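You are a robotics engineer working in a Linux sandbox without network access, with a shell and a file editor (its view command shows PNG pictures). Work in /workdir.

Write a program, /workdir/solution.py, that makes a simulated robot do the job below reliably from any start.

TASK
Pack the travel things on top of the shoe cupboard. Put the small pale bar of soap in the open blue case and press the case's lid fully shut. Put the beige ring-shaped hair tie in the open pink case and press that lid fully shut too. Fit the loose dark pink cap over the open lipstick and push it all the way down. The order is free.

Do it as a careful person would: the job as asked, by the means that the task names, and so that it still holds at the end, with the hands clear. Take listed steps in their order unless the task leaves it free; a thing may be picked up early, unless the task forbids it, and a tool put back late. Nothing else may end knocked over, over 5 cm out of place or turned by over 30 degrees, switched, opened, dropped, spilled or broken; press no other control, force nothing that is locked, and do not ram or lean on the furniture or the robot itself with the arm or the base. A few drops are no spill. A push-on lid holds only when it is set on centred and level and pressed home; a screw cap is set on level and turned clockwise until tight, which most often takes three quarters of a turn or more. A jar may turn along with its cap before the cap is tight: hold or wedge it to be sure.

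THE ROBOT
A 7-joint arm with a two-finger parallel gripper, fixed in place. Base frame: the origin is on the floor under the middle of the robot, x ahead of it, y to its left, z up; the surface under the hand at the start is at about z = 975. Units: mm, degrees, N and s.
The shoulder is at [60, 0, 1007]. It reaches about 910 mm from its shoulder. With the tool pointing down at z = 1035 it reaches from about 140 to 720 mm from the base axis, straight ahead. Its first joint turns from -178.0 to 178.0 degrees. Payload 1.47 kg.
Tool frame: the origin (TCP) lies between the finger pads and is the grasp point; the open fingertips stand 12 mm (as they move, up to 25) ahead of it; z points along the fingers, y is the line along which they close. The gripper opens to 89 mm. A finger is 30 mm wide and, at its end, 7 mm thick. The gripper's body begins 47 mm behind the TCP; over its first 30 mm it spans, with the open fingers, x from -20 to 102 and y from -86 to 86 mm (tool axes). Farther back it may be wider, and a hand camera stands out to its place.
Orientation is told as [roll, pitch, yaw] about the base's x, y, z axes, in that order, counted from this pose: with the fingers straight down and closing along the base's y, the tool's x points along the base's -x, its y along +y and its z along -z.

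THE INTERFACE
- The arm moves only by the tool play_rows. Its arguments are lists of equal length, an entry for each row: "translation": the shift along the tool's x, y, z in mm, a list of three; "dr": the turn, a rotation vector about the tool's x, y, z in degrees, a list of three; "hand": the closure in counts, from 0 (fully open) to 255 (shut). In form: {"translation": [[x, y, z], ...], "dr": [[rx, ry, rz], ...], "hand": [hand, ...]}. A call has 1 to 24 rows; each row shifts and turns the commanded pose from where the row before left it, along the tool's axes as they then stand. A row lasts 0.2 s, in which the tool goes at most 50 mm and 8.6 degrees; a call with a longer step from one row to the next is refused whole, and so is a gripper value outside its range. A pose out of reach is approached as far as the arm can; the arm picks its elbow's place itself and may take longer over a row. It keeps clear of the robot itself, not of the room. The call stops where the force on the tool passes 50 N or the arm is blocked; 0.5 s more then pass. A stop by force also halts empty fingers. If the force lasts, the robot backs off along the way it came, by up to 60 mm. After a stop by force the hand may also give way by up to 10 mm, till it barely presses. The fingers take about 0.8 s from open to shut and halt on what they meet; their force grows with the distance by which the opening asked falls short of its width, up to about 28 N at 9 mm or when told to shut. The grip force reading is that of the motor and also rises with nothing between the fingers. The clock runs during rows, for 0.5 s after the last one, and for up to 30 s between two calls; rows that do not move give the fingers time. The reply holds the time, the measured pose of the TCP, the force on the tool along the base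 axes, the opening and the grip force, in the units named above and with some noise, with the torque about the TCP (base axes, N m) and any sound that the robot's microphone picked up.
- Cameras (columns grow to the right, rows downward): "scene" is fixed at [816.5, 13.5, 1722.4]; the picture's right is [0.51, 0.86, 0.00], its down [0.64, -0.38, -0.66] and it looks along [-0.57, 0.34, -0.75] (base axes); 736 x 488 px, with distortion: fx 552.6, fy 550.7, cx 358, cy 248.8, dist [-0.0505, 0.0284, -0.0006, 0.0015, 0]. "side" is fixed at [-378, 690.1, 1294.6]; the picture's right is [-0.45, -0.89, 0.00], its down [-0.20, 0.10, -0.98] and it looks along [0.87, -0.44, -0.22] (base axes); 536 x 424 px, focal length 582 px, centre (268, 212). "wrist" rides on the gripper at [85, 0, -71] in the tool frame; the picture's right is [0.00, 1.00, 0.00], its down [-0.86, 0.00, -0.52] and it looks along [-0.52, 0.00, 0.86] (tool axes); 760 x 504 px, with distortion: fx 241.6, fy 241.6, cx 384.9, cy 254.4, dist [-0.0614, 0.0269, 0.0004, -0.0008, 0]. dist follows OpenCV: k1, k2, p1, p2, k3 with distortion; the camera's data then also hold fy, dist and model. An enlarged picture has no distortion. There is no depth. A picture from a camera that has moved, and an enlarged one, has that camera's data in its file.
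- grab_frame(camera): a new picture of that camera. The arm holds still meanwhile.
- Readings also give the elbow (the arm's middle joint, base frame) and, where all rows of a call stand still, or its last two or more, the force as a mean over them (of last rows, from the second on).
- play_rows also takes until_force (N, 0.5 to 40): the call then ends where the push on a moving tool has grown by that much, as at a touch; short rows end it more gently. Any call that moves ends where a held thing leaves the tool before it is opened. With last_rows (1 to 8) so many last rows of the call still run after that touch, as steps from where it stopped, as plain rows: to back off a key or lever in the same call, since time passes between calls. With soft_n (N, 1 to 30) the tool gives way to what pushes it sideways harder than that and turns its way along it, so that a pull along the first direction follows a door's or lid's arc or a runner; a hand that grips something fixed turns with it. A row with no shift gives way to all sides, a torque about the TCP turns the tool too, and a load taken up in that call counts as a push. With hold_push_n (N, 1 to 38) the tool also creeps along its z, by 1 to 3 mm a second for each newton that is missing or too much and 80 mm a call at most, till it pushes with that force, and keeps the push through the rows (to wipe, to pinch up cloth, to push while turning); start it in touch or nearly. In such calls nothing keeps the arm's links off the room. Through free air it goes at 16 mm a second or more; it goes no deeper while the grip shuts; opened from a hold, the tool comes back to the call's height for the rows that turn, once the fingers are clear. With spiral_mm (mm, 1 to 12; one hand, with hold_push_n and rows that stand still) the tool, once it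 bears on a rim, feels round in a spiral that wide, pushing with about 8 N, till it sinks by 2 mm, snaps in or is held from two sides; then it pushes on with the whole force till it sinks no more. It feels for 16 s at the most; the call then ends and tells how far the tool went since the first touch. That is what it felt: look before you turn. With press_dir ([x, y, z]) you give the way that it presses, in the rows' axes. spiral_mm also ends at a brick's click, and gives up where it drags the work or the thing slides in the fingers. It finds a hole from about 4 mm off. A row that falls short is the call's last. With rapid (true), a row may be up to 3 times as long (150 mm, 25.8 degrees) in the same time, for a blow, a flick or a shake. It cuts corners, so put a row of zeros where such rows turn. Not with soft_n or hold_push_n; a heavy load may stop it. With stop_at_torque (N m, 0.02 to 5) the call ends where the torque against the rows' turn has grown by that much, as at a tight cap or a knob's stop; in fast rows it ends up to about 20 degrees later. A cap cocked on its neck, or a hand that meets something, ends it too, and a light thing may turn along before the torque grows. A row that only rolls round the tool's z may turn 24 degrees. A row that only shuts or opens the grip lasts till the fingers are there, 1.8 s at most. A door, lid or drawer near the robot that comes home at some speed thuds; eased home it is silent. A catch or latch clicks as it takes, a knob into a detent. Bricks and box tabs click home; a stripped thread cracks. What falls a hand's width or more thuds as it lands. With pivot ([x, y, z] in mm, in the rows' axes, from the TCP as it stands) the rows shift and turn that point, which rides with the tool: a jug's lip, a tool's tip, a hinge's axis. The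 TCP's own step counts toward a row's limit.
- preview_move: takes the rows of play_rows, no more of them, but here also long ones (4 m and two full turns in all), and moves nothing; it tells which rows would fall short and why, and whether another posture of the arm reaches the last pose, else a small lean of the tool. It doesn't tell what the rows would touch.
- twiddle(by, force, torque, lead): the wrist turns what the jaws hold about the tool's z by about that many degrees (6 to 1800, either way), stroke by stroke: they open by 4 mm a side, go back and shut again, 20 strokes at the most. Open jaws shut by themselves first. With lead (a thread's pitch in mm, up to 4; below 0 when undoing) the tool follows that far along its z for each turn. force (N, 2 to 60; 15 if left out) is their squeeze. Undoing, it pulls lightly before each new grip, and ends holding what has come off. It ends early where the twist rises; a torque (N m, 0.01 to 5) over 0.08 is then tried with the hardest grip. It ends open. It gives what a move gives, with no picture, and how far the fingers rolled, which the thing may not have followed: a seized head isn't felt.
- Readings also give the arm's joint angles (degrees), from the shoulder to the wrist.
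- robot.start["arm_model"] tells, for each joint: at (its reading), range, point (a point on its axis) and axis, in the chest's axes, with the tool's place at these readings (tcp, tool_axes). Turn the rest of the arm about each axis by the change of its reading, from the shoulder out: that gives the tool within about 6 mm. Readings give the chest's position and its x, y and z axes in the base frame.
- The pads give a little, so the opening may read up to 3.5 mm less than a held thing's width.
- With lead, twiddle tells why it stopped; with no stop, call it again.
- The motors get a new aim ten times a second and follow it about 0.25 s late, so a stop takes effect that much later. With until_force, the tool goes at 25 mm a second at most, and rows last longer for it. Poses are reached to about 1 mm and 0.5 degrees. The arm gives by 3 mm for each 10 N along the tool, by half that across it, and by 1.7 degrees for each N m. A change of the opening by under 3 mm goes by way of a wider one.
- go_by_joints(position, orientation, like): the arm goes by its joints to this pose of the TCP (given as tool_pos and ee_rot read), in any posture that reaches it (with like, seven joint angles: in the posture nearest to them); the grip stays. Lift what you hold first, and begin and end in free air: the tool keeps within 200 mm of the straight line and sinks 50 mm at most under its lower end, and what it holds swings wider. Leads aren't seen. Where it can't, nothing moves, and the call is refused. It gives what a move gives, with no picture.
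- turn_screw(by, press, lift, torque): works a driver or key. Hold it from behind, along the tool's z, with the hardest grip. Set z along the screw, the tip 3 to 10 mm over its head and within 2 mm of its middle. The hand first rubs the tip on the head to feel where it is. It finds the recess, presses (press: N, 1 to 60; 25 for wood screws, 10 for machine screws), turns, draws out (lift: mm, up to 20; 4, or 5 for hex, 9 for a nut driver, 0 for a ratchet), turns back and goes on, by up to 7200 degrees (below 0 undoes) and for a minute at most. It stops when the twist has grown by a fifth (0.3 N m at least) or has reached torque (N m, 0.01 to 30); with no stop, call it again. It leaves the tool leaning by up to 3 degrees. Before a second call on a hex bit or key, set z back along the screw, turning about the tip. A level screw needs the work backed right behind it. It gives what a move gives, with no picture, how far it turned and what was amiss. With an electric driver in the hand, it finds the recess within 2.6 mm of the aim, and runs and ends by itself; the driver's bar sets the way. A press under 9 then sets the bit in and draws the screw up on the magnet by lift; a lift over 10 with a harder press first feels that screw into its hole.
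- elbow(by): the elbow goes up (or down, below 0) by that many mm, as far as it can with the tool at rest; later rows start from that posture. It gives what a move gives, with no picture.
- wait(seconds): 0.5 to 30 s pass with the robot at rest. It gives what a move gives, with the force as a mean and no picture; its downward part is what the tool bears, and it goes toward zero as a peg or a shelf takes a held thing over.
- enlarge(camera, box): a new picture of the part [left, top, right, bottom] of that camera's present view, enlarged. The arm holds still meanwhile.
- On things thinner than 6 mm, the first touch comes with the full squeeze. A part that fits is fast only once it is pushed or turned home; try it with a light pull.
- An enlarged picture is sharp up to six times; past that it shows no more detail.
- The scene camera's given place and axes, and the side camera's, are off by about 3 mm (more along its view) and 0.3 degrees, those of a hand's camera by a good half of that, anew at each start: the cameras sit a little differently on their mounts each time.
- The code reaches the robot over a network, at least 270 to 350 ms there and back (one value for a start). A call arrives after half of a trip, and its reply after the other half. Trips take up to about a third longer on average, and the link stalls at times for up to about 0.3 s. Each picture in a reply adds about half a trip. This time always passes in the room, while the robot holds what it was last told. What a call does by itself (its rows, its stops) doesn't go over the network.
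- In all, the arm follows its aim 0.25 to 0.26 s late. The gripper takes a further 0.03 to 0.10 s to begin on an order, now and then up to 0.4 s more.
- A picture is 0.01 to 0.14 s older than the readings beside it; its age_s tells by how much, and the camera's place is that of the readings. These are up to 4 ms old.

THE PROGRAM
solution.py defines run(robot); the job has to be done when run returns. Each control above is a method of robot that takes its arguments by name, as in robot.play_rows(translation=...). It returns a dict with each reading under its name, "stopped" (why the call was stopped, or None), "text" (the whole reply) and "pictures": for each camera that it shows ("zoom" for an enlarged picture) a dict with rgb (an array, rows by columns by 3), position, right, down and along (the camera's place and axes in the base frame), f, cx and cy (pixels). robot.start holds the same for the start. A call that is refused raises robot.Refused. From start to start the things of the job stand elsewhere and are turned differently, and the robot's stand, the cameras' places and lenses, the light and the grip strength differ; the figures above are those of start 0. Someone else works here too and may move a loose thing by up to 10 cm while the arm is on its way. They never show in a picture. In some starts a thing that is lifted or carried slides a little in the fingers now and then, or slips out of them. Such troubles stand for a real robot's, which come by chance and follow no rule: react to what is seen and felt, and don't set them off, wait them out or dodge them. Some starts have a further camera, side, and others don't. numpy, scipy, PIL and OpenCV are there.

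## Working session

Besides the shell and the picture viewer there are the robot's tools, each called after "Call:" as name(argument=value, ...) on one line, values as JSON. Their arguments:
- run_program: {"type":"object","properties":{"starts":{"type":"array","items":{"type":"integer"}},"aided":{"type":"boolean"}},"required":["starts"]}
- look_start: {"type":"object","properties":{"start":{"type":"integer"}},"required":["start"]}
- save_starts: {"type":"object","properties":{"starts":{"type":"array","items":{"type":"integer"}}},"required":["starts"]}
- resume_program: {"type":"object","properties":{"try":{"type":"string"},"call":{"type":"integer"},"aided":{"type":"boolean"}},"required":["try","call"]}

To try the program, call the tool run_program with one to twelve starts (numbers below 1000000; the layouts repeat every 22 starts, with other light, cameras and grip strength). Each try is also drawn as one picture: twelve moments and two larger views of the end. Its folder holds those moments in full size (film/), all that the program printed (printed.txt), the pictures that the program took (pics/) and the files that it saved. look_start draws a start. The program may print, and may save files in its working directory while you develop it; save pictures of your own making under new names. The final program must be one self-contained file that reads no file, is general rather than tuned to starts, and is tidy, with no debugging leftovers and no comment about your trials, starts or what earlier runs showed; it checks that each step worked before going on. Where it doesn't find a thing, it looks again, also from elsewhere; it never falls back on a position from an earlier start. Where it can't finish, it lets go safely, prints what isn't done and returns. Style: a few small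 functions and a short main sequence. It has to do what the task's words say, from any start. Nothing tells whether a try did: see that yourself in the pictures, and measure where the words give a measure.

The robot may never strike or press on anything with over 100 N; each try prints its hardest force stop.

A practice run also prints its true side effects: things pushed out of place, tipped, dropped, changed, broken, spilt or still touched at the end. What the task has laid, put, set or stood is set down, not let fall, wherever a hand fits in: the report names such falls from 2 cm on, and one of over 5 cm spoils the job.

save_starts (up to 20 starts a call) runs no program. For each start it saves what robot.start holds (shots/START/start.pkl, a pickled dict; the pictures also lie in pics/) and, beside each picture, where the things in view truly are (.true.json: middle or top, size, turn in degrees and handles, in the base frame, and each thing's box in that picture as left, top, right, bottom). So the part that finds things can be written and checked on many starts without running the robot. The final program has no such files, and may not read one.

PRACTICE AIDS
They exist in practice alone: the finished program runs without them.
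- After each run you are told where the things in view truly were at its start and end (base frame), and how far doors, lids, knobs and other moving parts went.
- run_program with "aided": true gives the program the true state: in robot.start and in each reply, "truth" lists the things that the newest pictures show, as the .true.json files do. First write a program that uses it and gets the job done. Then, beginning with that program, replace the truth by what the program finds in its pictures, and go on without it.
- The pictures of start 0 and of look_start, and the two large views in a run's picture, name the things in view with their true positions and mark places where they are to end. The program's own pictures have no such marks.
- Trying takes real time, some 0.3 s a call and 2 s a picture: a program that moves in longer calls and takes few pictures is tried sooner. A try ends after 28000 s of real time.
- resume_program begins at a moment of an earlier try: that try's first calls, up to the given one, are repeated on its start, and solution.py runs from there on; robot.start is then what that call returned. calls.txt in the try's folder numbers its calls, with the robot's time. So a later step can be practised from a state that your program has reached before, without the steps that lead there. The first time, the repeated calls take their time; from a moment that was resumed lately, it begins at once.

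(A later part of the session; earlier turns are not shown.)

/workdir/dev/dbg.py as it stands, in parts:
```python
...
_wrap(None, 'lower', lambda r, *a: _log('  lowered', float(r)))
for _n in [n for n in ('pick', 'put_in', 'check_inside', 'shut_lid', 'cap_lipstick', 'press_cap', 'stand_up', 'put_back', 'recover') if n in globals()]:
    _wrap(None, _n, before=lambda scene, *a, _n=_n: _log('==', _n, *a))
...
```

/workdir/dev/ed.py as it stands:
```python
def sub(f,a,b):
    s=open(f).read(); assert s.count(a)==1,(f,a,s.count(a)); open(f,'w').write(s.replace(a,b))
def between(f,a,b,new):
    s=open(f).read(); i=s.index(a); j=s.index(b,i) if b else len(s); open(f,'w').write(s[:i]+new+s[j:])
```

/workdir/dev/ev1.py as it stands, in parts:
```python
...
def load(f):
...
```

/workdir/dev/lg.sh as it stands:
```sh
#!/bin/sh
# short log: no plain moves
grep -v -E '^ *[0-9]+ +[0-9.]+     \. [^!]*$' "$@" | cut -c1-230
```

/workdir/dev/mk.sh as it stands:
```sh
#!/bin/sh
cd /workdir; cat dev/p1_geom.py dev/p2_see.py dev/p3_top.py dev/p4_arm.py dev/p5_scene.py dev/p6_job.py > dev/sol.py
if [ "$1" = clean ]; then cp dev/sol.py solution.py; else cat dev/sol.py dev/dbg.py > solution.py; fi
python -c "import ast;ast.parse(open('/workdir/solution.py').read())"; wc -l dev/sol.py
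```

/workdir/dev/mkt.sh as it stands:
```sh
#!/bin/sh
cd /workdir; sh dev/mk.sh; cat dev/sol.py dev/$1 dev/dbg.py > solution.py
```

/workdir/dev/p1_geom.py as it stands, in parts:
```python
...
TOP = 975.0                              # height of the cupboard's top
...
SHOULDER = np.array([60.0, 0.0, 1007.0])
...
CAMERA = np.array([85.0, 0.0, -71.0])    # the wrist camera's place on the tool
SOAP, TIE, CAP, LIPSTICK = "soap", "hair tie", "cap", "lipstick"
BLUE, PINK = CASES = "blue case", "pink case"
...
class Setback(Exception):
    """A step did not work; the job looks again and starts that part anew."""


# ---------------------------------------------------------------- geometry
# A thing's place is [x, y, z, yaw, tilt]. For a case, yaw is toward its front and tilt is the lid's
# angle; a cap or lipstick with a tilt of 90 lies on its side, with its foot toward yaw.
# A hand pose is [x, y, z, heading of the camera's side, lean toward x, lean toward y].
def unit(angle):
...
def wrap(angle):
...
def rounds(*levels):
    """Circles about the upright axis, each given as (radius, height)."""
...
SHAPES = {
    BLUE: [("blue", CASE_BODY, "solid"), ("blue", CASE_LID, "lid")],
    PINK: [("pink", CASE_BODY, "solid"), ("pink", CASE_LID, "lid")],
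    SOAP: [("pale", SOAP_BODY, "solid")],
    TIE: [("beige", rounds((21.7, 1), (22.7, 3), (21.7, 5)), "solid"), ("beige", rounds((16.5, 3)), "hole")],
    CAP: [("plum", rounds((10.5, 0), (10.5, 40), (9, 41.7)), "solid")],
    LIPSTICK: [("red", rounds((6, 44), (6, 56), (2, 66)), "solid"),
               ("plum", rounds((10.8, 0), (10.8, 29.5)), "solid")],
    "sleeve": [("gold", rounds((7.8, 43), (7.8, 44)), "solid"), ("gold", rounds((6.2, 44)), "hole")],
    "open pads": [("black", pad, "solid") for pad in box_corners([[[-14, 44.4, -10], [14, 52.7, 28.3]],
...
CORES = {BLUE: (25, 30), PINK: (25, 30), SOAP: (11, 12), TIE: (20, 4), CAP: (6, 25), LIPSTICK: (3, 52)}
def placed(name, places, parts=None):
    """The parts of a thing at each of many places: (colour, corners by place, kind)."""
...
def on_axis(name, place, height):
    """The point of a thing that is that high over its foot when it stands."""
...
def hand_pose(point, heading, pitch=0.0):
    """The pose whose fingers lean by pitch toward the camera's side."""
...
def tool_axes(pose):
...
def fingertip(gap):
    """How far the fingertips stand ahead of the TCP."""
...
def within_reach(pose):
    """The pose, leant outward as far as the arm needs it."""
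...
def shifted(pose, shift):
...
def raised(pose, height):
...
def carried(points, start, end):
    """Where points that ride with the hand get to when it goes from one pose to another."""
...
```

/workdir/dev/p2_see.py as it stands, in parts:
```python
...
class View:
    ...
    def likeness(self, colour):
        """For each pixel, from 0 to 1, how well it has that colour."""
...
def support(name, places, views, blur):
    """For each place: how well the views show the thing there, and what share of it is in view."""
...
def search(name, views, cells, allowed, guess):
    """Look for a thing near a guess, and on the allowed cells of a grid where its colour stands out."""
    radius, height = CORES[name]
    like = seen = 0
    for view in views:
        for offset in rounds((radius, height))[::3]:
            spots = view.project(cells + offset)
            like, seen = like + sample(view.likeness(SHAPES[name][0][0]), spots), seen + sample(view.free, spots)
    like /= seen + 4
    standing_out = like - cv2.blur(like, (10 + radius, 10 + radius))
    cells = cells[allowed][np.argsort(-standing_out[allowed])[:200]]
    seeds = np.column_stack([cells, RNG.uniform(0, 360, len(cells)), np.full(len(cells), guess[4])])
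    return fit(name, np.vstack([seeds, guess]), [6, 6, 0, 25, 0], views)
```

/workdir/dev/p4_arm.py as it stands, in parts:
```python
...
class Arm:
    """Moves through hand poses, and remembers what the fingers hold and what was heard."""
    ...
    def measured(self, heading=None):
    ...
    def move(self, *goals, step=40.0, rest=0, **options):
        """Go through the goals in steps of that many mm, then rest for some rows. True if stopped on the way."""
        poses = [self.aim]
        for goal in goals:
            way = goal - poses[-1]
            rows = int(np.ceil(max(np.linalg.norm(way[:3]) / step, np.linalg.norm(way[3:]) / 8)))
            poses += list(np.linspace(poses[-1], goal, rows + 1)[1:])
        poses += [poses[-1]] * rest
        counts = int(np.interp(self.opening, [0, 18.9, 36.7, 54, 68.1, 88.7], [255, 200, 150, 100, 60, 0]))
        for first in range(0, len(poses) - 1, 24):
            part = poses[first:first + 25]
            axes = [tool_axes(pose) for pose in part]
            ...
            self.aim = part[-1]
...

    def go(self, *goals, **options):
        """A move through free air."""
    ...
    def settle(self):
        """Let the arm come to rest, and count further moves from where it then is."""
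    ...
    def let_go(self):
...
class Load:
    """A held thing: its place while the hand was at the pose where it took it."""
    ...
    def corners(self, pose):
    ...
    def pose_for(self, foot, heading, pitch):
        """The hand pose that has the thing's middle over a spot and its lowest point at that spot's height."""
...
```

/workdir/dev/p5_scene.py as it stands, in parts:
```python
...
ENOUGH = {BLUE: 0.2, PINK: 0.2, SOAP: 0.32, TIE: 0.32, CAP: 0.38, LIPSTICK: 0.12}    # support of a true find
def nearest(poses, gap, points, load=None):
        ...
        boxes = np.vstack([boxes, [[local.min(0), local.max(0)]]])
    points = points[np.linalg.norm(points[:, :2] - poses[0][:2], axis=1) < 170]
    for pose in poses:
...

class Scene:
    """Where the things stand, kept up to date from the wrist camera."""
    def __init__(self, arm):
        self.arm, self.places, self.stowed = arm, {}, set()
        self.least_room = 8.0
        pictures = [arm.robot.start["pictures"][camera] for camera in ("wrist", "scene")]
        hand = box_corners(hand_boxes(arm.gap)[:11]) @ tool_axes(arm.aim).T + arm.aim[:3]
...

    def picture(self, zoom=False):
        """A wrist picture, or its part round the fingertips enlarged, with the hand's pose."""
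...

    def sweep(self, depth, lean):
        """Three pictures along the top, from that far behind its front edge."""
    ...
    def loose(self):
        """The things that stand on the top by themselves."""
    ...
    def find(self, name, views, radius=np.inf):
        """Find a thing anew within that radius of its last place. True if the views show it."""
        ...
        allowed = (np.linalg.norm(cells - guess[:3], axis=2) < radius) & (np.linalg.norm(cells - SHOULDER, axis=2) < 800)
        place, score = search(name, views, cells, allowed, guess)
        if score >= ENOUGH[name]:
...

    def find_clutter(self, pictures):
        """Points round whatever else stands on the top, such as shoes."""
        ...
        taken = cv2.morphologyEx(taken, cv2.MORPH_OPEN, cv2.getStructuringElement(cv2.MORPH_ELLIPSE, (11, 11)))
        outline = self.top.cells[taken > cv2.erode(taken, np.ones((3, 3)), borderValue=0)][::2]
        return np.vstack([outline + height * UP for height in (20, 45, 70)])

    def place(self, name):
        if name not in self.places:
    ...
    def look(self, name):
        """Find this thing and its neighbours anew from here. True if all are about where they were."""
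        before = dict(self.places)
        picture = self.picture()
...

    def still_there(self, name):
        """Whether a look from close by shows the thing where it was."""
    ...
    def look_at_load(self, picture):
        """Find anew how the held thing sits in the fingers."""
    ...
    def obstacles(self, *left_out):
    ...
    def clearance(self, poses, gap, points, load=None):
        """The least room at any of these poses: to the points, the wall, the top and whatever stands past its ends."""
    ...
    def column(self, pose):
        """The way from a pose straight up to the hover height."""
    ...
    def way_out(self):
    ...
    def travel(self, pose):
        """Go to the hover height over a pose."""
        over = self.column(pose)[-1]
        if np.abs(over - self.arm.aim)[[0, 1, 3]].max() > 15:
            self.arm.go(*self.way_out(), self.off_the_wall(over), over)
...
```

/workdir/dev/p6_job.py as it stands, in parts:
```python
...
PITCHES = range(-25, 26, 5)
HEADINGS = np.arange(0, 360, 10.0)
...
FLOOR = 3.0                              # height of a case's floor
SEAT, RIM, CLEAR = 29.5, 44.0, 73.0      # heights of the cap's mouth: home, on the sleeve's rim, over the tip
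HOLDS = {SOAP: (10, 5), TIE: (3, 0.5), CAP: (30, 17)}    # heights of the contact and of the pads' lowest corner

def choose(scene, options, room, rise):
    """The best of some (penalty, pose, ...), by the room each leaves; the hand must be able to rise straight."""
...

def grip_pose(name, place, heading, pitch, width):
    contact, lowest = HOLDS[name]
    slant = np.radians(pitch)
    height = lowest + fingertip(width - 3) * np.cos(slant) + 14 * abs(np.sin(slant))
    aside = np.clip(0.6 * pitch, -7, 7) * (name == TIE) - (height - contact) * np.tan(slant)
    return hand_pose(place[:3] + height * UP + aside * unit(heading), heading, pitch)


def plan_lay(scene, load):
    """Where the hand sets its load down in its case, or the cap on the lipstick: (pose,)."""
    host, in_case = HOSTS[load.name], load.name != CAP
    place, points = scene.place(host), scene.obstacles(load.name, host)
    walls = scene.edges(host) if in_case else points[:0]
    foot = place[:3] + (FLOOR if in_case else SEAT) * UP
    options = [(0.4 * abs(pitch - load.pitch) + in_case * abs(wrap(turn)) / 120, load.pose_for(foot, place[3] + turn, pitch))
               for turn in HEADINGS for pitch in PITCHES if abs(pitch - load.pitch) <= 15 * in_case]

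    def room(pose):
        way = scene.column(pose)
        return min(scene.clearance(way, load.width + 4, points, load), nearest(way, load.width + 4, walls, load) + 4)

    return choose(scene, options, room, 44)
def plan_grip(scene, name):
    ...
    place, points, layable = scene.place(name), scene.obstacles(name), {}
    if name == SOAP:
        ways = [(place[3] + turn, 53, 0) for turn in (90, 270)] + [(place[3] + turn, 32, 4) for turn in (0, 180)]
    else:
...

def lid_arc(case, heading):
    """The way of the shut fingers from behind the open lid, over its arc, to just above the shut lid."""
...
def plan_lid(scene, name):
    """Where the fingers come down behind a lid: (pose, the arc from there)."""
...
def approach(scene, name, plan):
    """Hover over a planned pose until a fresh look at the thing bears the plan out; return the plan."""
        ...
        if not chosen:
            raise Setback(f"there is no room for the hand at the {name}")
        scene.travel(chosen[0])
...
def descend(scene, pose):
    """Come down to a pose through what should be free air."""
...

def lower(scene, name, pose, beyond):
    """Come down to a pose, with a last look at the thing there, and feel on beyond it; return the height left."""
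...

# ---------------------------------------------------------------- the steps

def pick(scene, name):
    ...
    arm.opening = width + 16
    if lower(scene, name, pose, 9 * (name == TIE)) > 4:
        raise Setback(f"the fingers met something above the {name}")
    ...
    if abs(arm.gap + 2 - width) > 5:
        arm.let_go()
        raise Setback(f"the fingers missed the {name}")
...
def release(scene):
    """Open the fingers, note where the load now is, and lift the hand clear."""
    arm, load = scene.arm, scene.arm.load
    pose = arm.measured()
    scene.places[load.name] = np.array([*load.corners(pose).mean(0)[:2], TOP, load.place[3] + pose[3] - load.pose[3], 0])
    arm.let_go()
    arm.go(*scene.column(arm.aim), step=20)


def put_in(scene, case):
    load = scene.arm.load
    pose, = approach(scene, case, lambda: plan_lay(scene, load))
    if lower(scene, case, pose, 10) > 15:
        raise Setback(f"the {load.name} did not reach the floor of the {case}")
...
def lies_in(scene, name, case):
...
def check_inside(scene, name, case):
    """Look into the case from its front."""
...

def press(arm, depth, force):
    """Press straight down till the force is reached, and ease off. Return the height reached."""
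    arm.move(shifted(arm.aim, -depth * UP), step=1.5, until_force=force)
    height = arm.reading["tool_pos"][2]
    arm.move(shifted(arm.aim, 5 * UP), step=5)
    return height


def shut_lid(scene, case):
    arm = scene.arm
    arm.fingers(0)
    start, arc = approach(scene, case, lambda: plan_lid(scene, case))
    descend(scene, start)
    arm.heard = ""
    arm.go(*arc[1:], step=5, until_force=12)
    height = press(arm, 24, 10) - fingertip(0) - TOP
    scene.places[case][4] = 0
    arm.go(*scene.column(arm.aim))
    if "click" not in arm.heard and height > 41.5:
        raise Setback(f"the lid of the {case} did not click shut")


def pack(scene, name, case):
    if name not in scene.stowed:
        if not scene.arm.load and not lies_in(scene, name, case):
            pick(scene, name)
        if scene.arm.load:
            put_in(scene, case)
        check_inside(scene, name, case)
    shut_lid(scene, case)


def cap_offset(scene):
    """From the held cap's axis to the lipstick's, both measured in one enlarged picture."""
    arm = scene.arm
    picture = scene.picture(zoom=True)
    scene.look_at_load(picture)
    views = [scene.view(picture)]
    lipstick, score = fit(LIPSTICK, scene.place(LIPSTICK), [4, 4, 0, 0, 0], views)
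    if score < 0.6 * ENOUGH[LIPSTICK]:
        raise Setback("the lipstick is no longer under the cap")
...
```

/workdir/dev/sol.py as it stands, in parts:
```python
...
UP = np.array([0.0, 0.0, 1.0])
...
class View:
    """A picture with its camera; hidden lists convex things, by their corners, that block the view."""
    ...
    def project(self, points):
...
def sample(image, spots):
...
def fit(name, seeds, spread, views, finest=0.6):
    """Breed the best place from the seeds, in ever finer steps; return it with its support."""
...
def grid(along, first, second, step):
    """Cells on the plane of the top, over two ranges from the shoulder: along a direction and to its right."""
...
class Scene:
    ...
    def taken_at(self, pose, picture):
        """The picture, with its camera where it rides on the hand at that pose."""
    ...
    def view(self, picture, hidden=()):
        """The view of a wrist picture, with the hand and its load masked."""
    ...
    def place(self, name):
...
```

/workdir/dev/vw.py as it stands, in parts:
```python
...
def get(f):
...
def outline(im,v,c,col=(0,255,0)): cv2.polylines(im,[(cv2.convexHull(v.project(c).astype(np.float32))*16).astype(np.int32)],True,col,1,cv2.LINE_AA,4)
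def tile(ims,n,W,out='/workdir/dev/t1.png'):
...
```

View /workdir/dev/t1.png

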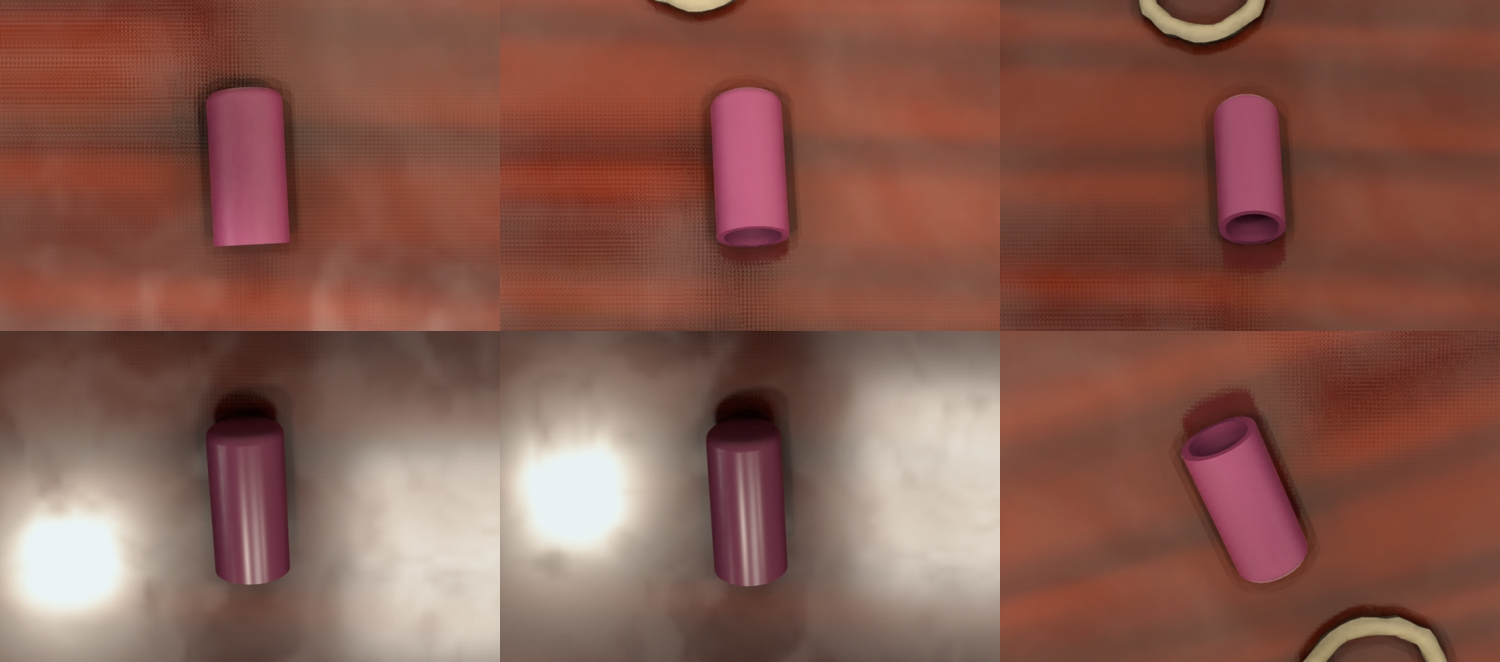

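```bash
cd /workdir/dev; python - <<'E'
from ed import *
sub('p1_geom.py','rounds((10.5, 0), (10.5, 40), (9, 41.7))','rounds((10.5, 0), (10.5, 39), (9.8, 40.8), (8, 41.8))')
E
sh mk.sh; cd /workdir/dev; cat > z5.py <<'E'
from vw import *
import glob
W=np.array([1.03,1.0,0.96])
print('ends')
for f in sorted(glob.glob('../runs/012_start4/v*.pk')+glob.glob('../runs/011_start4/v*.pk')):
    p,sc,T=get(f); sc.white=W; v=sc.view(p); e=(v.eye-[484,445,985])@unit(48.)
    if p['f']>600 and abs(e)>80:
        a,s=fit(CAP,[484,445,975,48 if e>0 else 228,90],[3,3,0,5,0],[v],0.3)
        rim,hollow=[sample(v.logs[...,1],v.project(next(placed(CAP,a,[(0,rounds((r,0)),0)]))[1]))[0] for r in (9.4,5)]
        print(round(e),round(s,2),'%.2f %.2f'%(np.median(rim)-np.median(hollow),np.median(rim)-np.percentile(hollow,25)))
    elif p['f']<600:
        a,s=fit(CAP,np.tile([484,445,975,48,90],(30,1)),[6,6,0,25,0],[v]); b,t=fit(CAP,np.tile([484,445,975,48,0],(30,1)),[10,10,0,25,0],[v]); print('    lying cap: as lying %.2f as standing %.2f'%(s,t))
for f in ['009_start1/v012','009_start1/v016','009_start3/v012','009_start4/v012','009_start5/v013','009_start5/v017','009_start5/v006']:
    p,sc,T=get('../runs/'+f+'.pk'); v=sc.view(p)
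    if CAP not in sc.places: continue
    c=sc.places[CAP]; a,s=fit(CAP,np.array([[*c[:3],y,90] for y in range(0,360,10)]),[10,10,0,25,0],[v]); b,t=fit(CAP,np.tile(c,(30,1)),[6,6,0,25,0],[v]); print('    standing cap: as lying %.2f as standing %.2f'%(s,t))
for f in ['009_start1/v026','009_start1/v029','009_start1/v033','009_start1/v036','009_start3/v026','009_start3/v029','009_start5/v028','009_start5/v031','009_start5/v035','009_start5/v038']:
    p,sc,T=get('../runs/'+f+'.pk'); ld=sc.arm.load; v=View(sc.taken_at(ld.pose,p),sc.white); g=ld.place.copy(); g[3]=ld.pose[3]; o=f
    for sp in ([3,3,0,0,0],[3,3,0,0,5],[3,3,2,0,5],[3,3,2,0,5]):
        a,s=fit(CAP,np.tile(g,(60,1)),sp,[v],0.2); m=(on_axis(CAP,a,0)-ld.pose[:3])@tool_axes(ld.pose); o+=' | %.2f m %.1f %.1f t %.1f'%(s,m[0],m[2],a[4])
    print(o,((T[CAP][:3]-p['pose'][:3])@tool_axes(p['pose'])).round(1),T[CAP][4])
E
python z5.py
```

```text
828 dev/sol.py
ends
    lying cap: as lying 0.50 as standing 0.36
    lying cap: as lying 0.79 as standing 0.33
    lying cap: as lying 0.50 as standing 0.31
    lying cap: as lying 0.57 as standing 0.29
    lying cap: as lying 0.74 as standing 0.28
    lying cap: as lying 0.75 as standing 0.27
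    lying cap: as lying 0.74 as standing 0.46
    lying cap: as lying 0.73 as standing 0.60
-99 0.8 0.08 0.17
    lying cap: as lying 0.68 as standing 0.58
-169 0.78 0.21 0.37
    lying cap: as lying 0.44 as standing 0.30
91 0.65 0.11 0.24
    lying cap: as lying 0.44 as standing 0.33
116 0.6 0.07 0.20
    lying cap: as lying 0.73 as standing 0.39
-120 0.81 0.11 0.18
    standing cap: as lying 0.25 as standing 0.41
    standing cap: as lying 0.41 as standing 0.68
    standing cap: as lying 0.33 as standing 0.65
    standing cap: as lying 0.28 as standing 0.47
    standing cap: as lying 0.47 as standing 0.63
    standing cap: as lying 0.47 as standing 0.58
009_start1/v026 | 0.51 m -1.1 41.0 t 0.0 | 0.52 m -1.2 41.0 t -0.4 | 0.61 m -2.3 43.2 t 3.6 | 0.70 m -2.4 43.9 t 6.3 [-0.1  0.  20.2] 0.0
009_start1/v029 | 0.47 m -1.1 41.0 t 0.0 | 0.47 m -1.2 41.0 t -0.2 | 0.54 m -2.3 43.5 t 5.5 | 0.53 m -1.8 42.6 t 3.6 [-0.   0.5 19.4] 0.0
009_start1/v033 | 0.53 m -1.1 41.0 t 0.0 | 0.53 m -1.2 41.0 t -0.3 | 0.52 m -1.9 42.4 t 2.1 | 0.60 m -2.1 43.2 t 4.8 [-0.5 -0.2 19.8] 0.0
009_start1/v036 | 0.45 m -1.3 41.0 t 0.0 | 0.51 m 5.2 41.9 t 20.0 | 0.52 m -2.7 45.0 t 9.1 | 0.50 m -2.3 43.8 t 6.4 [-0.6 -0.6 20.1] 0.0
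009_start3/v026 | 0.55 m -3.1 43.1 t 0.0 | 0.51 m -3.0 43.4 t 3.4 | 0.54 m -3.4 44.1 t 4.0 | 0.58 m -3.2 44.6 t 9.2 [-0.8 -0.3 22.2] 0.0
009_start3/v029 | 0.53 m -3.0 43.1 t 0.0 | 0.61 m -2.7 43.7 t 8.8 | 0.57 m -3.7 45.3 t 9.0 | 0.54 m -3.8 44.8 t 3.9 [-0.6  0.4 22. ] 0.0
009_start5/v028 | 0.46 m 4.1 43.3 t 0.0 | 0.45 m 4.2 43.5 t 2.6 | 0.49 m 6.0 43.2 t 16.3 | 0.50 m 4.4 45.1 t 11.2 [ 2.   0.3 22.5] 0.0
009_start5/v031 | 0.42 m 4.1 43.4 t 0.0 | 0.42 m 4.4 43.4 t 1.5 | 0.57 m 4.3 44.4 t 6.1 | 0.57 m 4.3 44.5 t 6.2 [ 2.1  0.3 22.5] 0.0
009_start5/v035 | 0.46 m 4.3 43.3 t 0.0 | 0.53 m 5.7 43.8 t 11.3 | 0.52 m 5.2 44.2 t 10.5 | 0.52 m 4.4 45.0 t 9.4 [ 2.2 -0.1 22.4] 0.0
009_start5/v038 | 0.38 m 4.0 43.4 t 0.0 | 0.39 m 4.9 43.6 t 4.5 | 0.43 m 4.9 44.4 t 8.1 | 0.42 m 7.3 40.4 t 17.7 [ 2.   0.  22.8] 1.0
```

```bash
cd /workdir/dev; cat > z5.py <<'E'
from vw import *
import glob
W=np.array([1.03,1.0,0.96]); ims=[]
for f in sorted(glob.glob('../runs/012_start4/v*.pk')+glob.glob('../runs/011_start4/v*.pk')):
    p,sc,T=get(f); sc.white=W; v=sc.view(p); e=(v.eye-[484,445,985])@unit(48.)
    if p['f']>600 and abs(e)>60:
        a,s=fit(CAP,np.tile([484,445,975,48 if e>0 else 228,90],(30,1)),[3,3,0,5,0],[v],0.3)
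        pts=on_axis(CAP,a,0)+np.linspace(12,-12,13)[:,None]*UP
        L=sample(v.logs[...,1],v.project(pts[None]))[0]
        print(round(e),round(s,2),(100*(L-L.min())).astype(int))
        im=p['rgb'][:,:,::-1].copy(); outline(im,v,next(placed(CAP,a))[1][0])
        for q in v.project(pts): cv2.circle(im,q.round().astype(int),0,(255,255,0))
        ims.append(im[85:420,130:630])
tile(ims,4,380)
E
python z5.py
```

```text
78 0.65 [139 133 126 115  90  63  47  35  30  18  11  11   0]
-99 0.8 [99 66 35 34 36 35 36 42 49 49 42 18  0]
-169 0.78 [213 156   0  59 103 131 143 146 151 155 149 111 117]
91 0.65 [163 157 149 136 105  80  62  51  45  34  30  22   0]
116 0.6 [182 167 158 133  91  69  59  58  42  45  37  20   0]
-120 0.81 [100  53   0  12  25  30  37  38  46  49  49   6   8]
```

View /workdir/dev/t1.png

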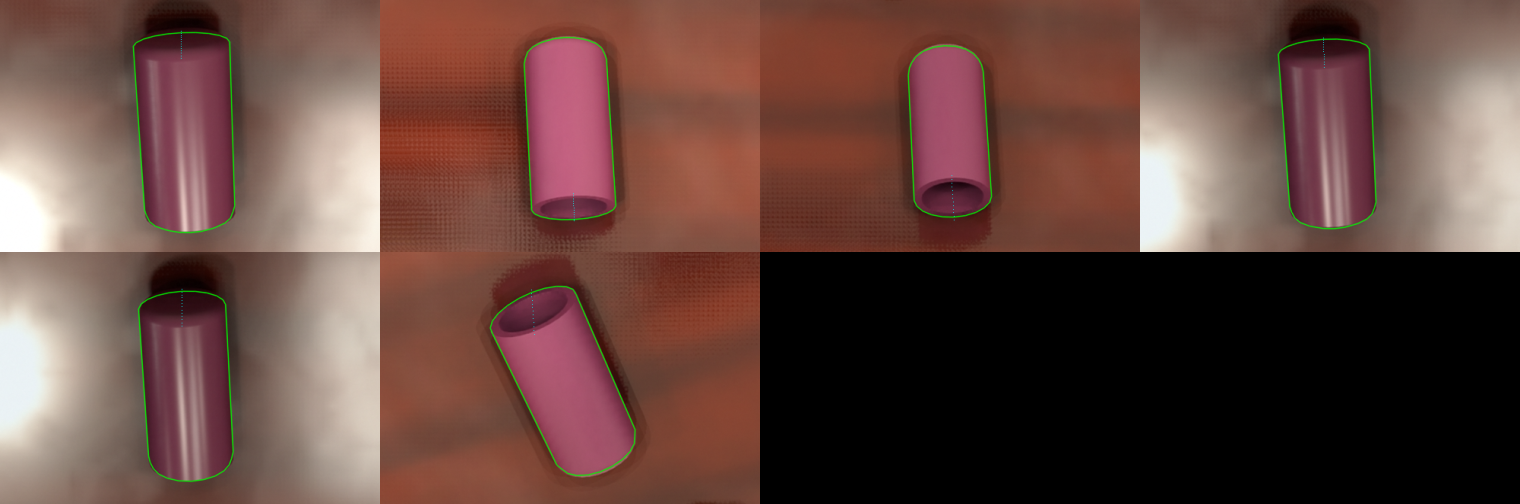

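```bash
cd /workdir/dev; python - <<'E'
from ed import *
f='p1_geom.py'
sub(f,'rounds((6, 44), (6, 56), (2, 66))','rounds((6, 45.5), (6, 57), (2, 66))')
sub(f,'rounds((10.8, 0), (10.8, 29.5))','rounds((10.8, 0), (10.8, 30))')
sub(f,'rounds((7.8, 43), (7.8, 44)), "solid"), ("gold", rounds((6.2, 44))','rounds((7.8, 44.7), (7.8, 45.7)), "solid"), ("gold", rounds((6.2, 45.7))')
sub(f,'''    """A step did not work; the job looks again and starts that part anew."""
''','''    """A step did not work; the job looks again and starts that part anew."""


class NoRoom(Setback):
    """The hand does not fit in; that part of the job waits till later."""
''')
f='p2_see.py'
sub(f,'''    radius, height = CORES[name]
''','''    radius, height = (5, 10) if guess[4] == 90 else CORES[name]
''')
sub(f,'''sample(view.likeness(SHAPES[name][0][0]), spots)''','''sample(view.likeness(SHAPES[name][-(guess[4] == 90)][0]), spots)''') if 0 else None
sub('p4_arm.py',"np.linalg.norm(way[3:]) / 8)","np.linalg.norm(way[3:]) / 7)")
f='p5_scene.py'
sub(f,"axis=1) < 170]","axis=1) < 170 + 2 * np.hypot(*poses[0][4:])]")
sub(f,"        self.least_room = 8.0\n","        self.least_room, self.stale = 8.0, False\n")
between(f,'    def picture(','    def sweep(','''    def picture(self):
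        self.arm.settle()
        return {**self.arm.robot.grab_frame(camera="wrist")["pictures"]["wrist"], "pose": self.arm.aim}

    def close_up(self, point, half_height):
        """An enlarged picture round a point; half_height is in pixels of the plain one."""
        picture, half = self.picture(), half_height * np.array([1.5, 1])
        middle = np.clip(self.view(picture).project(point), half, picture["rgb"].shape[1::-1] - half)
        reply = self.arm.robot.enlarge(camera="wrist", box=[int(edge) for edge in (*(middle - half), *(middle + half))])
        return {**reply["pictures"]["zoom"], "pose": picture["pose"]}

''')
between(f,'        place, score = search(','    def find_clutter(','''        tilts = (0, 90) if name in (CAP, LIPSTICK) else [guess[4]]
        place, score = max((search(name, views, cells, allowed, [*guess[:4], tilt]) for tilt in tilts),
                           key=lambda found: found[1])
        if name == CAP:                  # its outline does not tell its ends apart
            place[3] = guess[3] + wrap(2 * (place[3] - guess[3])) / 2
        found = score >= ENOUGH[name] * (0.7 if np.linalg.norm((place - guess)[[0, 1, 4]]) < 6 else 1)
        if found:
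            self.places[name] = place
        return found

    def survey(self):
        """Look over the whole top, and from other sides while something is missing."""
        missing = self.loose()
        for depth, lean in (130, 17), (-40, 30), (190, -5):
            self.arm.go(*self.way_out())
            views = [self.view(picture) for picture in self.sweep(depth, lean)]
            missing = [name for name in missing if not self.find(name, views)]
            if LIPSTICK in missing and LIPSTICK in self.places and self.wears_cap(views):
                self.stowed |= {CAP, LIPSTICK}
            missing = [name for name in missing if name not in self.stowed]
            if not missing:
                break
        self.places = {name: place for name, place in self.places.items() if name not in missing}
        self.stale = False

    def wears_cap(self, views):
        place, score = fit(CAP, np.tile(shifted(self.places[LIPSTICK], 37 * UP), (40, 1)), [3, 3, 6, 0, 0], views)
        return score > ENOUGH[CAP] and place[2] > TOP + 22

''')
between(f,'''        outline = self.top.cells[''','''    def place(''','''        return np.vstack([self.top.cells[::2, ::2][taken[::2, ::2] > 0] + height * UP for height in (35, 70)])

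''')
between(f,'''        before = dict(self.places)''','''    def still_there(''','''        before, picture = dict(self.places), self.picture()
        views = [self.view(picture)]
        if self.arm.load:
            self.look_at_load(picture)
        if not self.find(name, views, 130):
            self.survey()
            return False
        if self.places[name][4] != before[name][4]:
            raise Setback(f"the {name} does not stand as it did")
        for other in set(self.loose()) & set(before) - {name}:
            score, in_view = support(other, before[other], views, 2.5)
            if np.linalg.norm((before[other] - before[name])[:2]) < 220 and in_view > 0.7 and score < ENOUGH[other]:
                self.find(other, views, 130)
        return all(np.linalg.norm((self.places[other] - place)[:2]) < 8 for other, place in before.items())

''')
sub(f,"np.abs(over - self.arm.aim)[[0, 1, 3]].max() > 15","np.abs(np.delete(over - self.arm.aim, 2)).max() > 15")
f='p6_job.py'
between(f,'SEAT, RIM, CLEAR','def choose(','''SEAT, RIM, CLEAR = 30.0, 45.5, 73.0      # heights of the cap's mouth: home, on the sleeve's rim, over the tip
# How high on a standing thing the pads bear, and how high their lowest corner is then.
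HOLDS = {SOAP: (10, 5), TIE: (3, 0.5), CAP: (30, 17), LIPSTICK: (20, 5)}
PAD = np.mgrid[-14:15, 0:1, -30:1].reshape(3, -1).T      # points on a pad's face, from the fingertip


''')
between(f,'def grip_pose(','def plan_lay(','''def grip_pose(name, place, heading, pitch, width):
    contact, lowest = on_axis(name, place, HOLDS[name][0]), TOP + (1.5 if place[4] else HOLDS[name][1])
    pad = (PAD + fingertip(width - 3) * UP) @ tool_axes(hand_pose(contact, heading, pitch)).T
    height = lowest - pad[:, 2].min()
    bearing = pad[np.abs(height + pad[:, 2] - contact[2]) < 1.5].mean(0)
    return hand_pose([*(contact - bearing)[:2], height], heading, pitch)


def plan_stand(scene, load):
    """Where the hand stands a fallen thing up, or else lays it by the front edge with its foot to the wall."""
    top, points = scene.top, scene.obstacles(load.name)
    side = np.sign(unit(load.pose[3]) @ unit(load.place[3]))
    spots = grid(top.facing, (top.front + 60, top.front + 61), (-240, 240), 30)[:, 0]
    if side * load.pitch > 20:
        spots, pitch, headings = [load.place[:3], *spots], load.pitch - 90 * side, HEADINGS[::2]
    elif side * load.pitch < 0:
        spots, pitch, headings = [load.place[:3], *spots], load.pitch - 90 * side, HEADINGS[::2]
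    return None


''')
between(f,'def plan_stand(','def plan_lay(','''def plan_stand(scene, load):
    """Where the hand stands a fallen thing up, or else lays it by the front edge with its foot to the wall."""
    top, points = scene.top, scene.obstacles(load.name)
    side = np.sign(unit(load.pose[3]) @ unit(load.place[3]))
    spots = grid(top.facing, (top.front + 60, top.front + 61), (-240, 240), 30)[:, 0]
    if abs(load.pitch) > 25:
        spots, pitch, headings = [load.place[:3], *spots], load.pitch - 90 * side, HEADINGS[::2]
    else:
        pitch, headings = load.pitch, top.facing + 90 - 90 * side + np.arange(-40, 41, 20)
    options = [(np.linalg.norm(spot - load.place[:3]) / 40, load.pose_for(spot, heading, pitch))
               for spot in spots for heading in headings]
    return choose(scene, options, lambda pose: scene.clearance(scene.column(pose), 45, points, load), 30)


''')
between(f,'''    if name == SOAP:
        ways''','def lid_arc(','''    if place[4]:
        ways = [(place[3] + turn, 21, pitch, 15 * (abs(pitch) <= 25) + abs(pitch) / 50)
                for turn, pitches in ((0, (55, 60)), (180, (-30, -35))) for pitch in (*pitches, *PITCHES)]
    elif name == SOAP:
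        ways = [(place[3] + turn, width, pitch, abs(pitch) / 4 + 4 * (width == 32))
                for turn, width in ((90, 53), (270, 53), (0, 32), (180, 32)) for pitch in PITCHES]
    else:
        width, dislike = (45, 0.5) if name == TIE else (21, 0.25)
        ways = [(heading, width, pitch, dislike * abs(pitch)) for heading in HEADINGS for pitch in PITCHES]
    options = [(penalty, grip_pose(name, place, heading, pitch, width), pitch, width)
               for heading, width, pitch, penalty in ways]

    def room(pose, pitch, width):
        space, kind = scene.clearance(scene.column(pose), width + 16, points), (pitch, width, place[4] * pose[3])
        if space >= scene.least_room and kind not in layable:
            layable[kind] = (plan_stand if place[4] else plan_lay)(scene, Load(name, place, pose, pitch, width))
        return space if layable.get(kind) else -1

    return choose(scene, options, room, 15 if name in (SOAP, TIE) else 30)


''')
sub(f,'''raise Setback(f"there is no room for the hand at the {name}")''','''raise NoRoom(f"there is no room for the hand at the {name}")''')
between(f,'def lower(','# ---------------------------------------------------------------- the steps','''def lower(scene, pose, beyond, watched=None):
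    """Come down to a pose, with a last look at a thing there, and feel on beyond it; return the height left."""
    arm = scene.arm
    descend(scene, within_reach(shifted(pose, 40 * UP)))
    if watched and not scene.still_there(watched):
        raise Setback(f"the {watched} is no longer under the hand")
    if not arm.move(shifted(pose, 8 * UP), until_force=3):
        arm.move(shifted(pose, -beyond * UP), step=2, until_force=2)
    return arm.reading["tool_pos"][2] - pose[2]


''')
sub(f,"lower(scene, name, pose, 9 * (name == TIE))","lower(scene, pose, 9 * (name == TIE), name)")
sub(f,"lower(scene, case, pose, 10)","lower(scene, pose, 10, case)")
between(f,'''    pose = arm.measured()
    scene.places[load.name]''','''    arm.let_go()''','''    pose = arm.measured()
    foot, head = carried(np.array([on_axis(load.name, load.place, height) for height in (0, 1)]), load.pose, pose)
    scene.places[load.name] = np.array([*load.corners(pose).mean(0)[:2], TOP, load.place[3] + pose[3] - load.pose[3],
                                        90 * (head[2] - foot[2] < 0.5)])
''')
sub(f,'''def put_in(''','''def set_down(scene, pose):
    scene.travel(pose)
    if lower(scene, pose, 10) > 15:
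        raise Setback(f"something is in the way of the {scene.arm.load.name}")
    release(scene)


def put_in(''')
between(f,'def press(',None,'''def press(arm, depth, force):
    """Press down with the shut fingers till the force is reached, and ease off. Return their height over the top."""
    arm.move(shifted(arm.aim, -depth * UP), step=1.5, until_force=force)
    height = arm.reading["tool_pos"][2] - fingertip(0) - TOP
    arm.move(shifted(arm.aim, 5 * UP), step=5)
    return height


def shut_lid(scene, case):
    arm = scene.arm
    arm.opening = 0
    start, arc = approach(scene, case, lambda: plan_lid(scene, case))
    descend(scene, start)
    arm.heard = ""
    arm.go(*arc[1:], step=5, until_force=12)
    for depth, force in (24, 10), (12, 22):
        if 38.5 < press(arm, depth, force) < 40.5 and force > 20 or "click" in arm.heard:
            break
    else:
        raise Setback(f"the lid of the {case} did not click shut")
    scene.places[case][4] = 0
    scene.stowed.add(case)


def pack(scene, name, case):
    if name not in scene.stowed:
        if not scene.arm.load and not lies_in(scene, name, case):
            pick(scene, name)
        if scene.arm.load:
            put_in(scene, case)
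        check_inside(scene, name, case)
    shut_lid(scene, case)


def find_mouth(scene):
    """Look aslant at one end of the fallen cap: down across a hollow end it gets lighter again."""
    place, top = scene.place(CAP), scene.top
    if (SHOULDER + (top.front + 150) * top.out - place[:3]) @ unit(place[3]) < 0:
        place[3] += 180
    offset = 170 * unit(place[3])
    eye = hand_pose(place[:3] + offset, top.facing, 15 - offset @ top.out / 10)
    scene.travel(shifted(eye, -tool_axes(eye) @ CAMERA))
    view = scene.view(scene.close_up(place[:3] + 10 * UP, 45))
    place[:], score = fit(CAP, np.tile(place, (30, 1)), [4, 4, 0, 8, 0], [view], 0.3)
    if score < 0.7 * ENOUGH[CAP]:
        raise Setback("the fallen cap is not where it was seen")
    across = on_axis(CAP, place, 0) + np.outer(np.arange(10, -7, -1), UP)
    lightness = sample(view.logs[..., 1], view.project(across[None]))[0]
    if (lightness - np.minimum.accumulate(lightness)).max() < 0.15:
        place[3] += 180


def stand_up(scene, name):
    """Stand a fallen thing on its foot, after laying it in a better spot if need be."""
    arm = scene.arm
    for _ in range(2):
        if not arm.load and scene.place(name)[4]:
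            if name == CAP:
                find_mouth(scene)
            pick(scene, name)
        if arm.load and arm.load.place[4]:
            set_down(scene, *plan_stand(scene, arm.load) or [arm.load.pose])
    if not arm.load and scene.place(name)[4]:
        raise NoRoom(f"there is no room to stand the {name} up")


def cap_offset(scene):
    """From the held cap's mouth to the lipstick's axis, both measured in one enlarged picture."""
    arm, lipstick = scene.arm, scene.place(LIPSTICK)
    picture = scene.close_up(lipstick[:3] + CLEAR * UP, 74)
    scene.look_at_load(picture)
    views = [scene.view(picture)]
    lipstick, score = fit(LIPSTICK, lipstick, [4, 4, 0, 0, 0], views)
    if score < 2 * ENOUGH[LIPSTICK]:
        raise Setback("the lipstick is no longer under the cap")
    sleeve, score = fit("sleeve", np.tile(lipstick, (100, 1)), [1.2, 1.2, 0, 0, 0], views, 0.2)
    scene.places[LIPSTICK] = sleeve if score > 0.15 else lipstick
    return (scene.places[LIPSTICK][:3] - carried(on_axis(CAP, arm.load.place, 0), arm.load.pose, arm.aim)) * [1, 1, 0]


def put_cap_on(scene):
    arm = scene.arm
    home, = approach(scene, LIPSTICK, lambda: plan_lay(scene, arm.load))
    descend(scene, shifted(home, (CLEAR - SEAT) * UP))
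    for _ in range(4):
        offset = cap_offset(scene)
        arm.go(shifted(arm.aim, offset), step=5, until_force=4)
        if np.linalg.norm(offset) < 1:
            break
    arm.heard = ""
    arm.move(raised(arm.aim, home[2] + 4), step=2.5, until_force=2)
    if arm.aim[2] > home[2] + RIM - SEAT + 7:
        raise Setback("the cap met the tip of the lipstick")
    arm.move(rest=4, hold_push_n=15, spiral_mm=3, press_dir=(-UP @ tool_axes(arm.aim)).tolist())
    if "snap" not in arm.heard and arm.aim[2] > home[2] + 8:
        raise Setback("the cap does not go over the sleeve")
    release(scene)
    scene.stowed |= {CAP, LIPSTICK}


def press_cap(scene):
    arm, points = scene.arm, scene.obstacles(CAP, LIPSTICK)
    tip = scene.place(LIPSTICK)[:3] + (RIM + 48) * UP
    poses = [within_reach(hand_pose(tip + fingertip(0) * UP, heading)) for heading in HEADINGS]
    options = [(0, shifted(pose, tip - pose[:3] - fingertip(0) * tool_axes(pose)[:, 2])) for pose in poses]
    chosen = choose(scene, options, lambda pose: scene.clearance(scene.column(shifted(pose, -25 * UP)), 0, points), -20)
    if not chosen:
        raise NoRoom("there is no room for the hand over the cap")
    arm.opening = 0
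    scene.travel(*chosen)
    descend(scene, *chosen)
    if abs(press(arm, 30, 16) - SEAT - 41) > 1.5 and "snap" not in arm.heard:
        raise Setback("the cap is not all the way down")


def cap_lipstick(scene):
    if CAP not in scene.stowed:
        stand_up(scene, LIPSTICK)
        stand_up(scene, CAP)
        if not scene.arm.load:
            pick(scene, CAP)
        put_cap_on(scene)
    if "snap" not in scene.arm.heard:
        press_cap(scene)


# ---------------------------------------------------------------- the job

def persist(scene, step, *details):
    """Try a step a few times, with a new look round after each setback. True if it worked."""
    for _ in range(5):
        try:
            if scene.stale and not scene.arm.load:
                scene.survey()
            step(scene, *details)
            return True
        except Setback as setback:
            print(setback)
            if isinstance(setback, NoRoom):
                break
            scene.stale = True
    return False


def clear_hands(scene):
    """Put back whatever is still held, and rise."""
    if scene.arm.load:
        set_down(scene, scene.arm.load.pose)
    scene.arm.go(*scene.way_out())


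def run(robot):
    todo = {"the soap in the shut blue case": (pack, SOAP, BLUE),
            "the hair tie in the shut pink case": (pack, TIE, PINK),
            "the cap on the lipstick": (cap_lipstick,)}
    try:
        scene = Scene(Arm(robot))
        for scene.least_room in (8, 4, 1.5):
            for goal, step in list(todo.items()):
                if persist(scene, *step):
                    del todo[goal]
                persist(scene, clear_hands)
    except (Setback, robot.Refused) as trouble:
        print(trouble)
    for goal in todo:
        print("not done:", goal)
''')
f='dbg.py'
sub(f,"'press_cap', 'stand_up', 'put_back', 'recover'","'press_cap', 'find_mouth', 'set_down', 'put_cap_on'")
E
cat > t_cap.py <<'E'

def run(robot):
    scene = Scene(Arm(robot))
    for scene.least_room in (8, 4):
        if persist(scene, cap_lipstick): break
    persist(scene, clear_hands)
E
sh mkt.sh t_cap.py
```

```text
968 dev/sol.py
```

Call:
resume_program(try="009_start4", call=24, aided=true)

```text
start 4: the program ran to its end; ended at 228 s after 76 calls; force stops 0; side effects: none; picture: runs/013_start4/film.png
truly, at the start (base frame, mm): guest soap middle [680.0, 156.0, 984.0], turned -80.0 degrees; travel soap case top [483.0, 212.0, 978.0], turned 37.0 degrees; travel soap case lid middle [458.0, 244.0, 1047.0], turned to 100.0 degrees (shut 0.0, open 140.0); hair tie middle [526.0, 511.0, 978.0], turned -177.0 degrees; travel soap case top [396.0, 354.0, 978.0], turned 132.0 degrees; travel soap case lid middle [365.0, 327.0, 1047.0], turned to 100.0 degrees (shut 0.0, open 140.0); lipstick middle [468.0, 293.0, 1008.0], turned -91.0 degrees; travel soap case middle [396.0, 354.0, 993.0], turned 132.0 degrees; leather shoe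 middle [239.0, 623.0, 1009.0], turned 45.0 degrees; lipstick cap middle [473.0, 475.0, 996.0], turned -135.0 degrees; canvas shoe middle [119.0, 743.0, 1009.0], turned 45.0 degrees
truly, at the end (base frame, mm): guest soap middle [680.0, 156.0, 984.0], turned -80.0 degrees; travel soap case top [483.0, 212.0, 978.0], turned 37.0 degrees; travel soap case lid middle [458.0, 244.0, 1047.0], turned to 100.0 degrees (shut 0.0, open 140.0); hair tie middle [526.0, 511.0, 978.0], turned -177.0 degrees; travel soap case top [396.0, 354.0, 978.0], turned 132.0 degrees; travel soap case lid middle [365.0, 327.0, 1047.0], turned to 100.0 degrees (shut 0.0, open 140.0); lipstick middle [468.0, 293.0, 1008.0], turned -91.0 degrees; lipstick cap middle [229.0, 474.0, 996.0], turned 5.0 degrees; leather shoe middle [239.0, 623.0, 1009.0], turned 45.0 degrees; travel soap case middle [396.0, 354.0, 993.0], turned 132.0 degrees; canvas shoe middle [119.0, 743.0, 1009.0], turned 45.0 degrees; travel soap case middle [483.0, 212.0, 993.0], turned 37.0 degrees
truly, parts that move: travel soap case lid turns from 0 (shut) to 140 (open) degrees: 100 at the start, 100 to 100 on the way, 100 at the end; travel soap case lid turns from 0 (shut) to 140 (open) degrees: 100 at the start, 100 to 100 on the way, 100 at the end
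the lipstick does not stand as it did
there is no room for the hand at the lipstick
there is no room for the hand at the lipstick
```

```bash
cd /workdir; sh dev/lg.sh runs/013_start4/log.txt
```

```text
  9   63.2   fit open pads 3 0.68 [0.7, 1.0, 0.8, 0.0, 0.0] 
  9   63.2   fit blue case 3 0.47 [483.1, 211.2, 975.0, 307.0, 100.0] 
  9   63.2   fit pink case 3 0.46 [397.3, 354.4, 975.0, 40.9, 100.0] 
  9   63.2   fit cap 3 0.32 [480.0, 441.1, 975.0, 113.4, 0.0] err 5.6 0
  9   63.2   fit cap 3 0.63 [483.0, 443.0, 975.0, 49.0, 90.0] err 2.2 0
  9   63.2   fit lipstick 3 0.33 [468.6, 292.2, 975.0, 329.4, 0.0] err 1.0 0
  9   63.2   fit lipstick 3 0.20 [488.0, 283.1, 975.0, 155.3, 90.0] err 22.3 0
  9   63.2   fit soap 3 0.63 [681.6, 155.3, 975.0, 99.8, 0.0] err 1.7 -0
  9   63.2   fit hair tie 3 0.75 [526.7, 510.7, 975.0, 154.5, 0.0] err 0.7 0
  9   63.2 top 45.00 395 [-444, 360] mount [-0.7, 1.0, 0.8] white [10.9, 10.3, 8.8] clutter 684
  9   63.2 == cap_lipstick
  9   63.2 == find_mouth
 13   73.2   fit cap 1 0.77 [483.7, 443.5, 975.0, 228.0, 90.0] err 1.6 0
 13   73.2 == pick cap
 16   80.7   fit cap 1 0.49 [492.0, 453.4, 975.0, 98.5, 0.0] err 11.6 0
 16   80.7   fit cap 1 0.59 [484.1, 444.9, 975.0, 228.6, 90.0] err 0.1 0
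 17   83.1 plan cap [490.0, 451.7, 1001.5, 48.6, 0.0, 0.0] rel 2.16 0 21
 20   89.3   fit cap 1 0.68 [483.9, 445.0, 975.0, 228.3, 90.0] err 0.1 0
 22   93.9   lowered -1.20
 23   96.0 == set_down [276.5, 427.9, 1000.6, 185.0, -0.0, -0.0]
 28  112.8     . 9 {'until_force': 2} [275.8, 426.8, 1000.5] F [-0.3, 0.0, 0.7] g 20.40 24.50 j 110.70 -122.10 !! stopped in row 7: the force on the tool changed by as much as was asked; the commanded pose now lies on the row's li
 28  112.8   lowered -0.12
 30  117.9 == find_mouth
 33  124.6   TRUTH cap [484.0, 445.0, 985.0, -42.0, 90.0] -> [284.0, 430.0, 985.0, 95.0, 90.0]
 34  124.6   fit cap 1 0.65 [284.5, 429.1, 975.0, 364.6, 90.0] err 1.1 0
 34  124.6 == pick cap
 38  135.6   fit cap 1 0.51 [274.8, 429.1, 975.0, 208.5, 0.0] err 9.3 0
 38  135.6   fit cap 1 0.68 [284.3, 429.7, 975.0, 363.7, 90.0] err 0.4 0
 39  137.7 plan cap [269.7, 428.8, 1005.2, 183.7, 29.9, 1.9] rel 119.76 -30 21
 42  143.7   fit cap 1 0.53 [284.4, 429.8, 975.0, 363.6, 90.0] err 0.4 0
 44  148.3   lowered -1.15
 45  151.0 == set_down [252.0, 470.2, 1011.4, 180.0, -60.0, 0.0]
 49  164.7     . 9 {'until_force': 2} [249.5, 473.8, 1012.9] F [-0.3, 0.2, -0.1] g 20.40 22.90 j 72.30 -134.20 !! stopped in row 5: the force on the tool changed by as much as was asked; the commanded pose now lies on the row's li
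 49  164.7   lowered 1.54
 51  169.6 == pick cap
 54  174.6   TRUTH cap [284.0, 430.0, 985.0, 95.0, 90.0] -> [230.0, 474.0, 996.0, 17.0, 0.0]
 54  174.6   fit cap 1 0.62 [231.0, 473.5, 975.0, 118.8, 0.0] err 1.1 0
 54  174.6   fit cap 1 0.38 [238.6, 473.3, 975.0, 179.1, 90.0] err 8.6 0
 55  177.2 plan cap [231.0, 473.5, 1017.0, 180.0, -0.0, 0.0] rel 109.85 0 21
 58  182.8   fit cap 1 0.56 [229.8, 473.7, 975.0, 298.9, 0.0] err 0.4 0
 60  187.5   lowered -1.80
 61  189.7 == put_cap_on
 65  201.0   inhand cap 0.52 shift [-0.1, -0.2, 0.0] true centre [2.5, 0.1, 19.6] est [0.7, -0.3, 9.9] tilt 0.00
 65  201.0   fit lipstick 1 0.19 [463.3, 299.8, 975.0, 150.7, 0.0] err 8.3 0
 65  201.0   fit lipstick 1 0.19 [442.8, 319.7, 975.0, 140.6, 90.0] err 36.7 0
 65  201.0 SETBACK approach the lipstick does not stand as it did
 65  201.0 == cap_lipstick
 65  201.0 == put_cap_on
 65  201.0 SETBACK approach there is no room for the hand at the lipstick
 65  201.0 == cap_lipstick
 65  201.0 == put_cap_on
 65  201.0 SETBACK approach there is no room for the hand at the lipstick
 65  201.0 == set_down [231.8, 474.0, 1015.3, 179.9, -0.0, -0.1]
 70  221.9     . 9 {'until_force': 2} [230.7, 473.5, 1015.0] F [-0.3, 0.6, 1.2] g 20.70 24.30 j 103.20 -110.00 !! stopped in row 6: the force on the tool changed by as much as was asked; the commanded pose now lies on the row's li
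 70  221.9   lowered -0.30
 73  228.2 END real 347
```

```bash
cd /workdir/dev; python - <<'E'
from vw import *
p,sc,T=get('../runs/013_start4/v065.pk'); v=sc.view(p); im=p['rgb'][:,:,::-1].copy(); print(p['pose'].round(), T[LIPSTICK])
m=v.project(T[LIPSTICK][:3]).astype(int)
a=im[m[1]-50:m[1]+50,m[0]-75:m[0]+75].copy()
lk=np.dstack([v.free*60,v.likeness('plum')*255,v.likeness('red')*255]).astype(np.uint8)[m[1]-50:m[1]+50,m[0]-75:m[0]+75]
tile([im,cv2.resize(a,None,fx=6,fy=6,interpolation=cv2.INTER_CUBIC),cv2.resize(lk,None,fx=6,fy=6,interpolation=0)],3,520)
E
```

```text
[ 470.  293. 1140.  -51.   -0.    0.] [ 468.  293. 1008.  -91.    0.]
```

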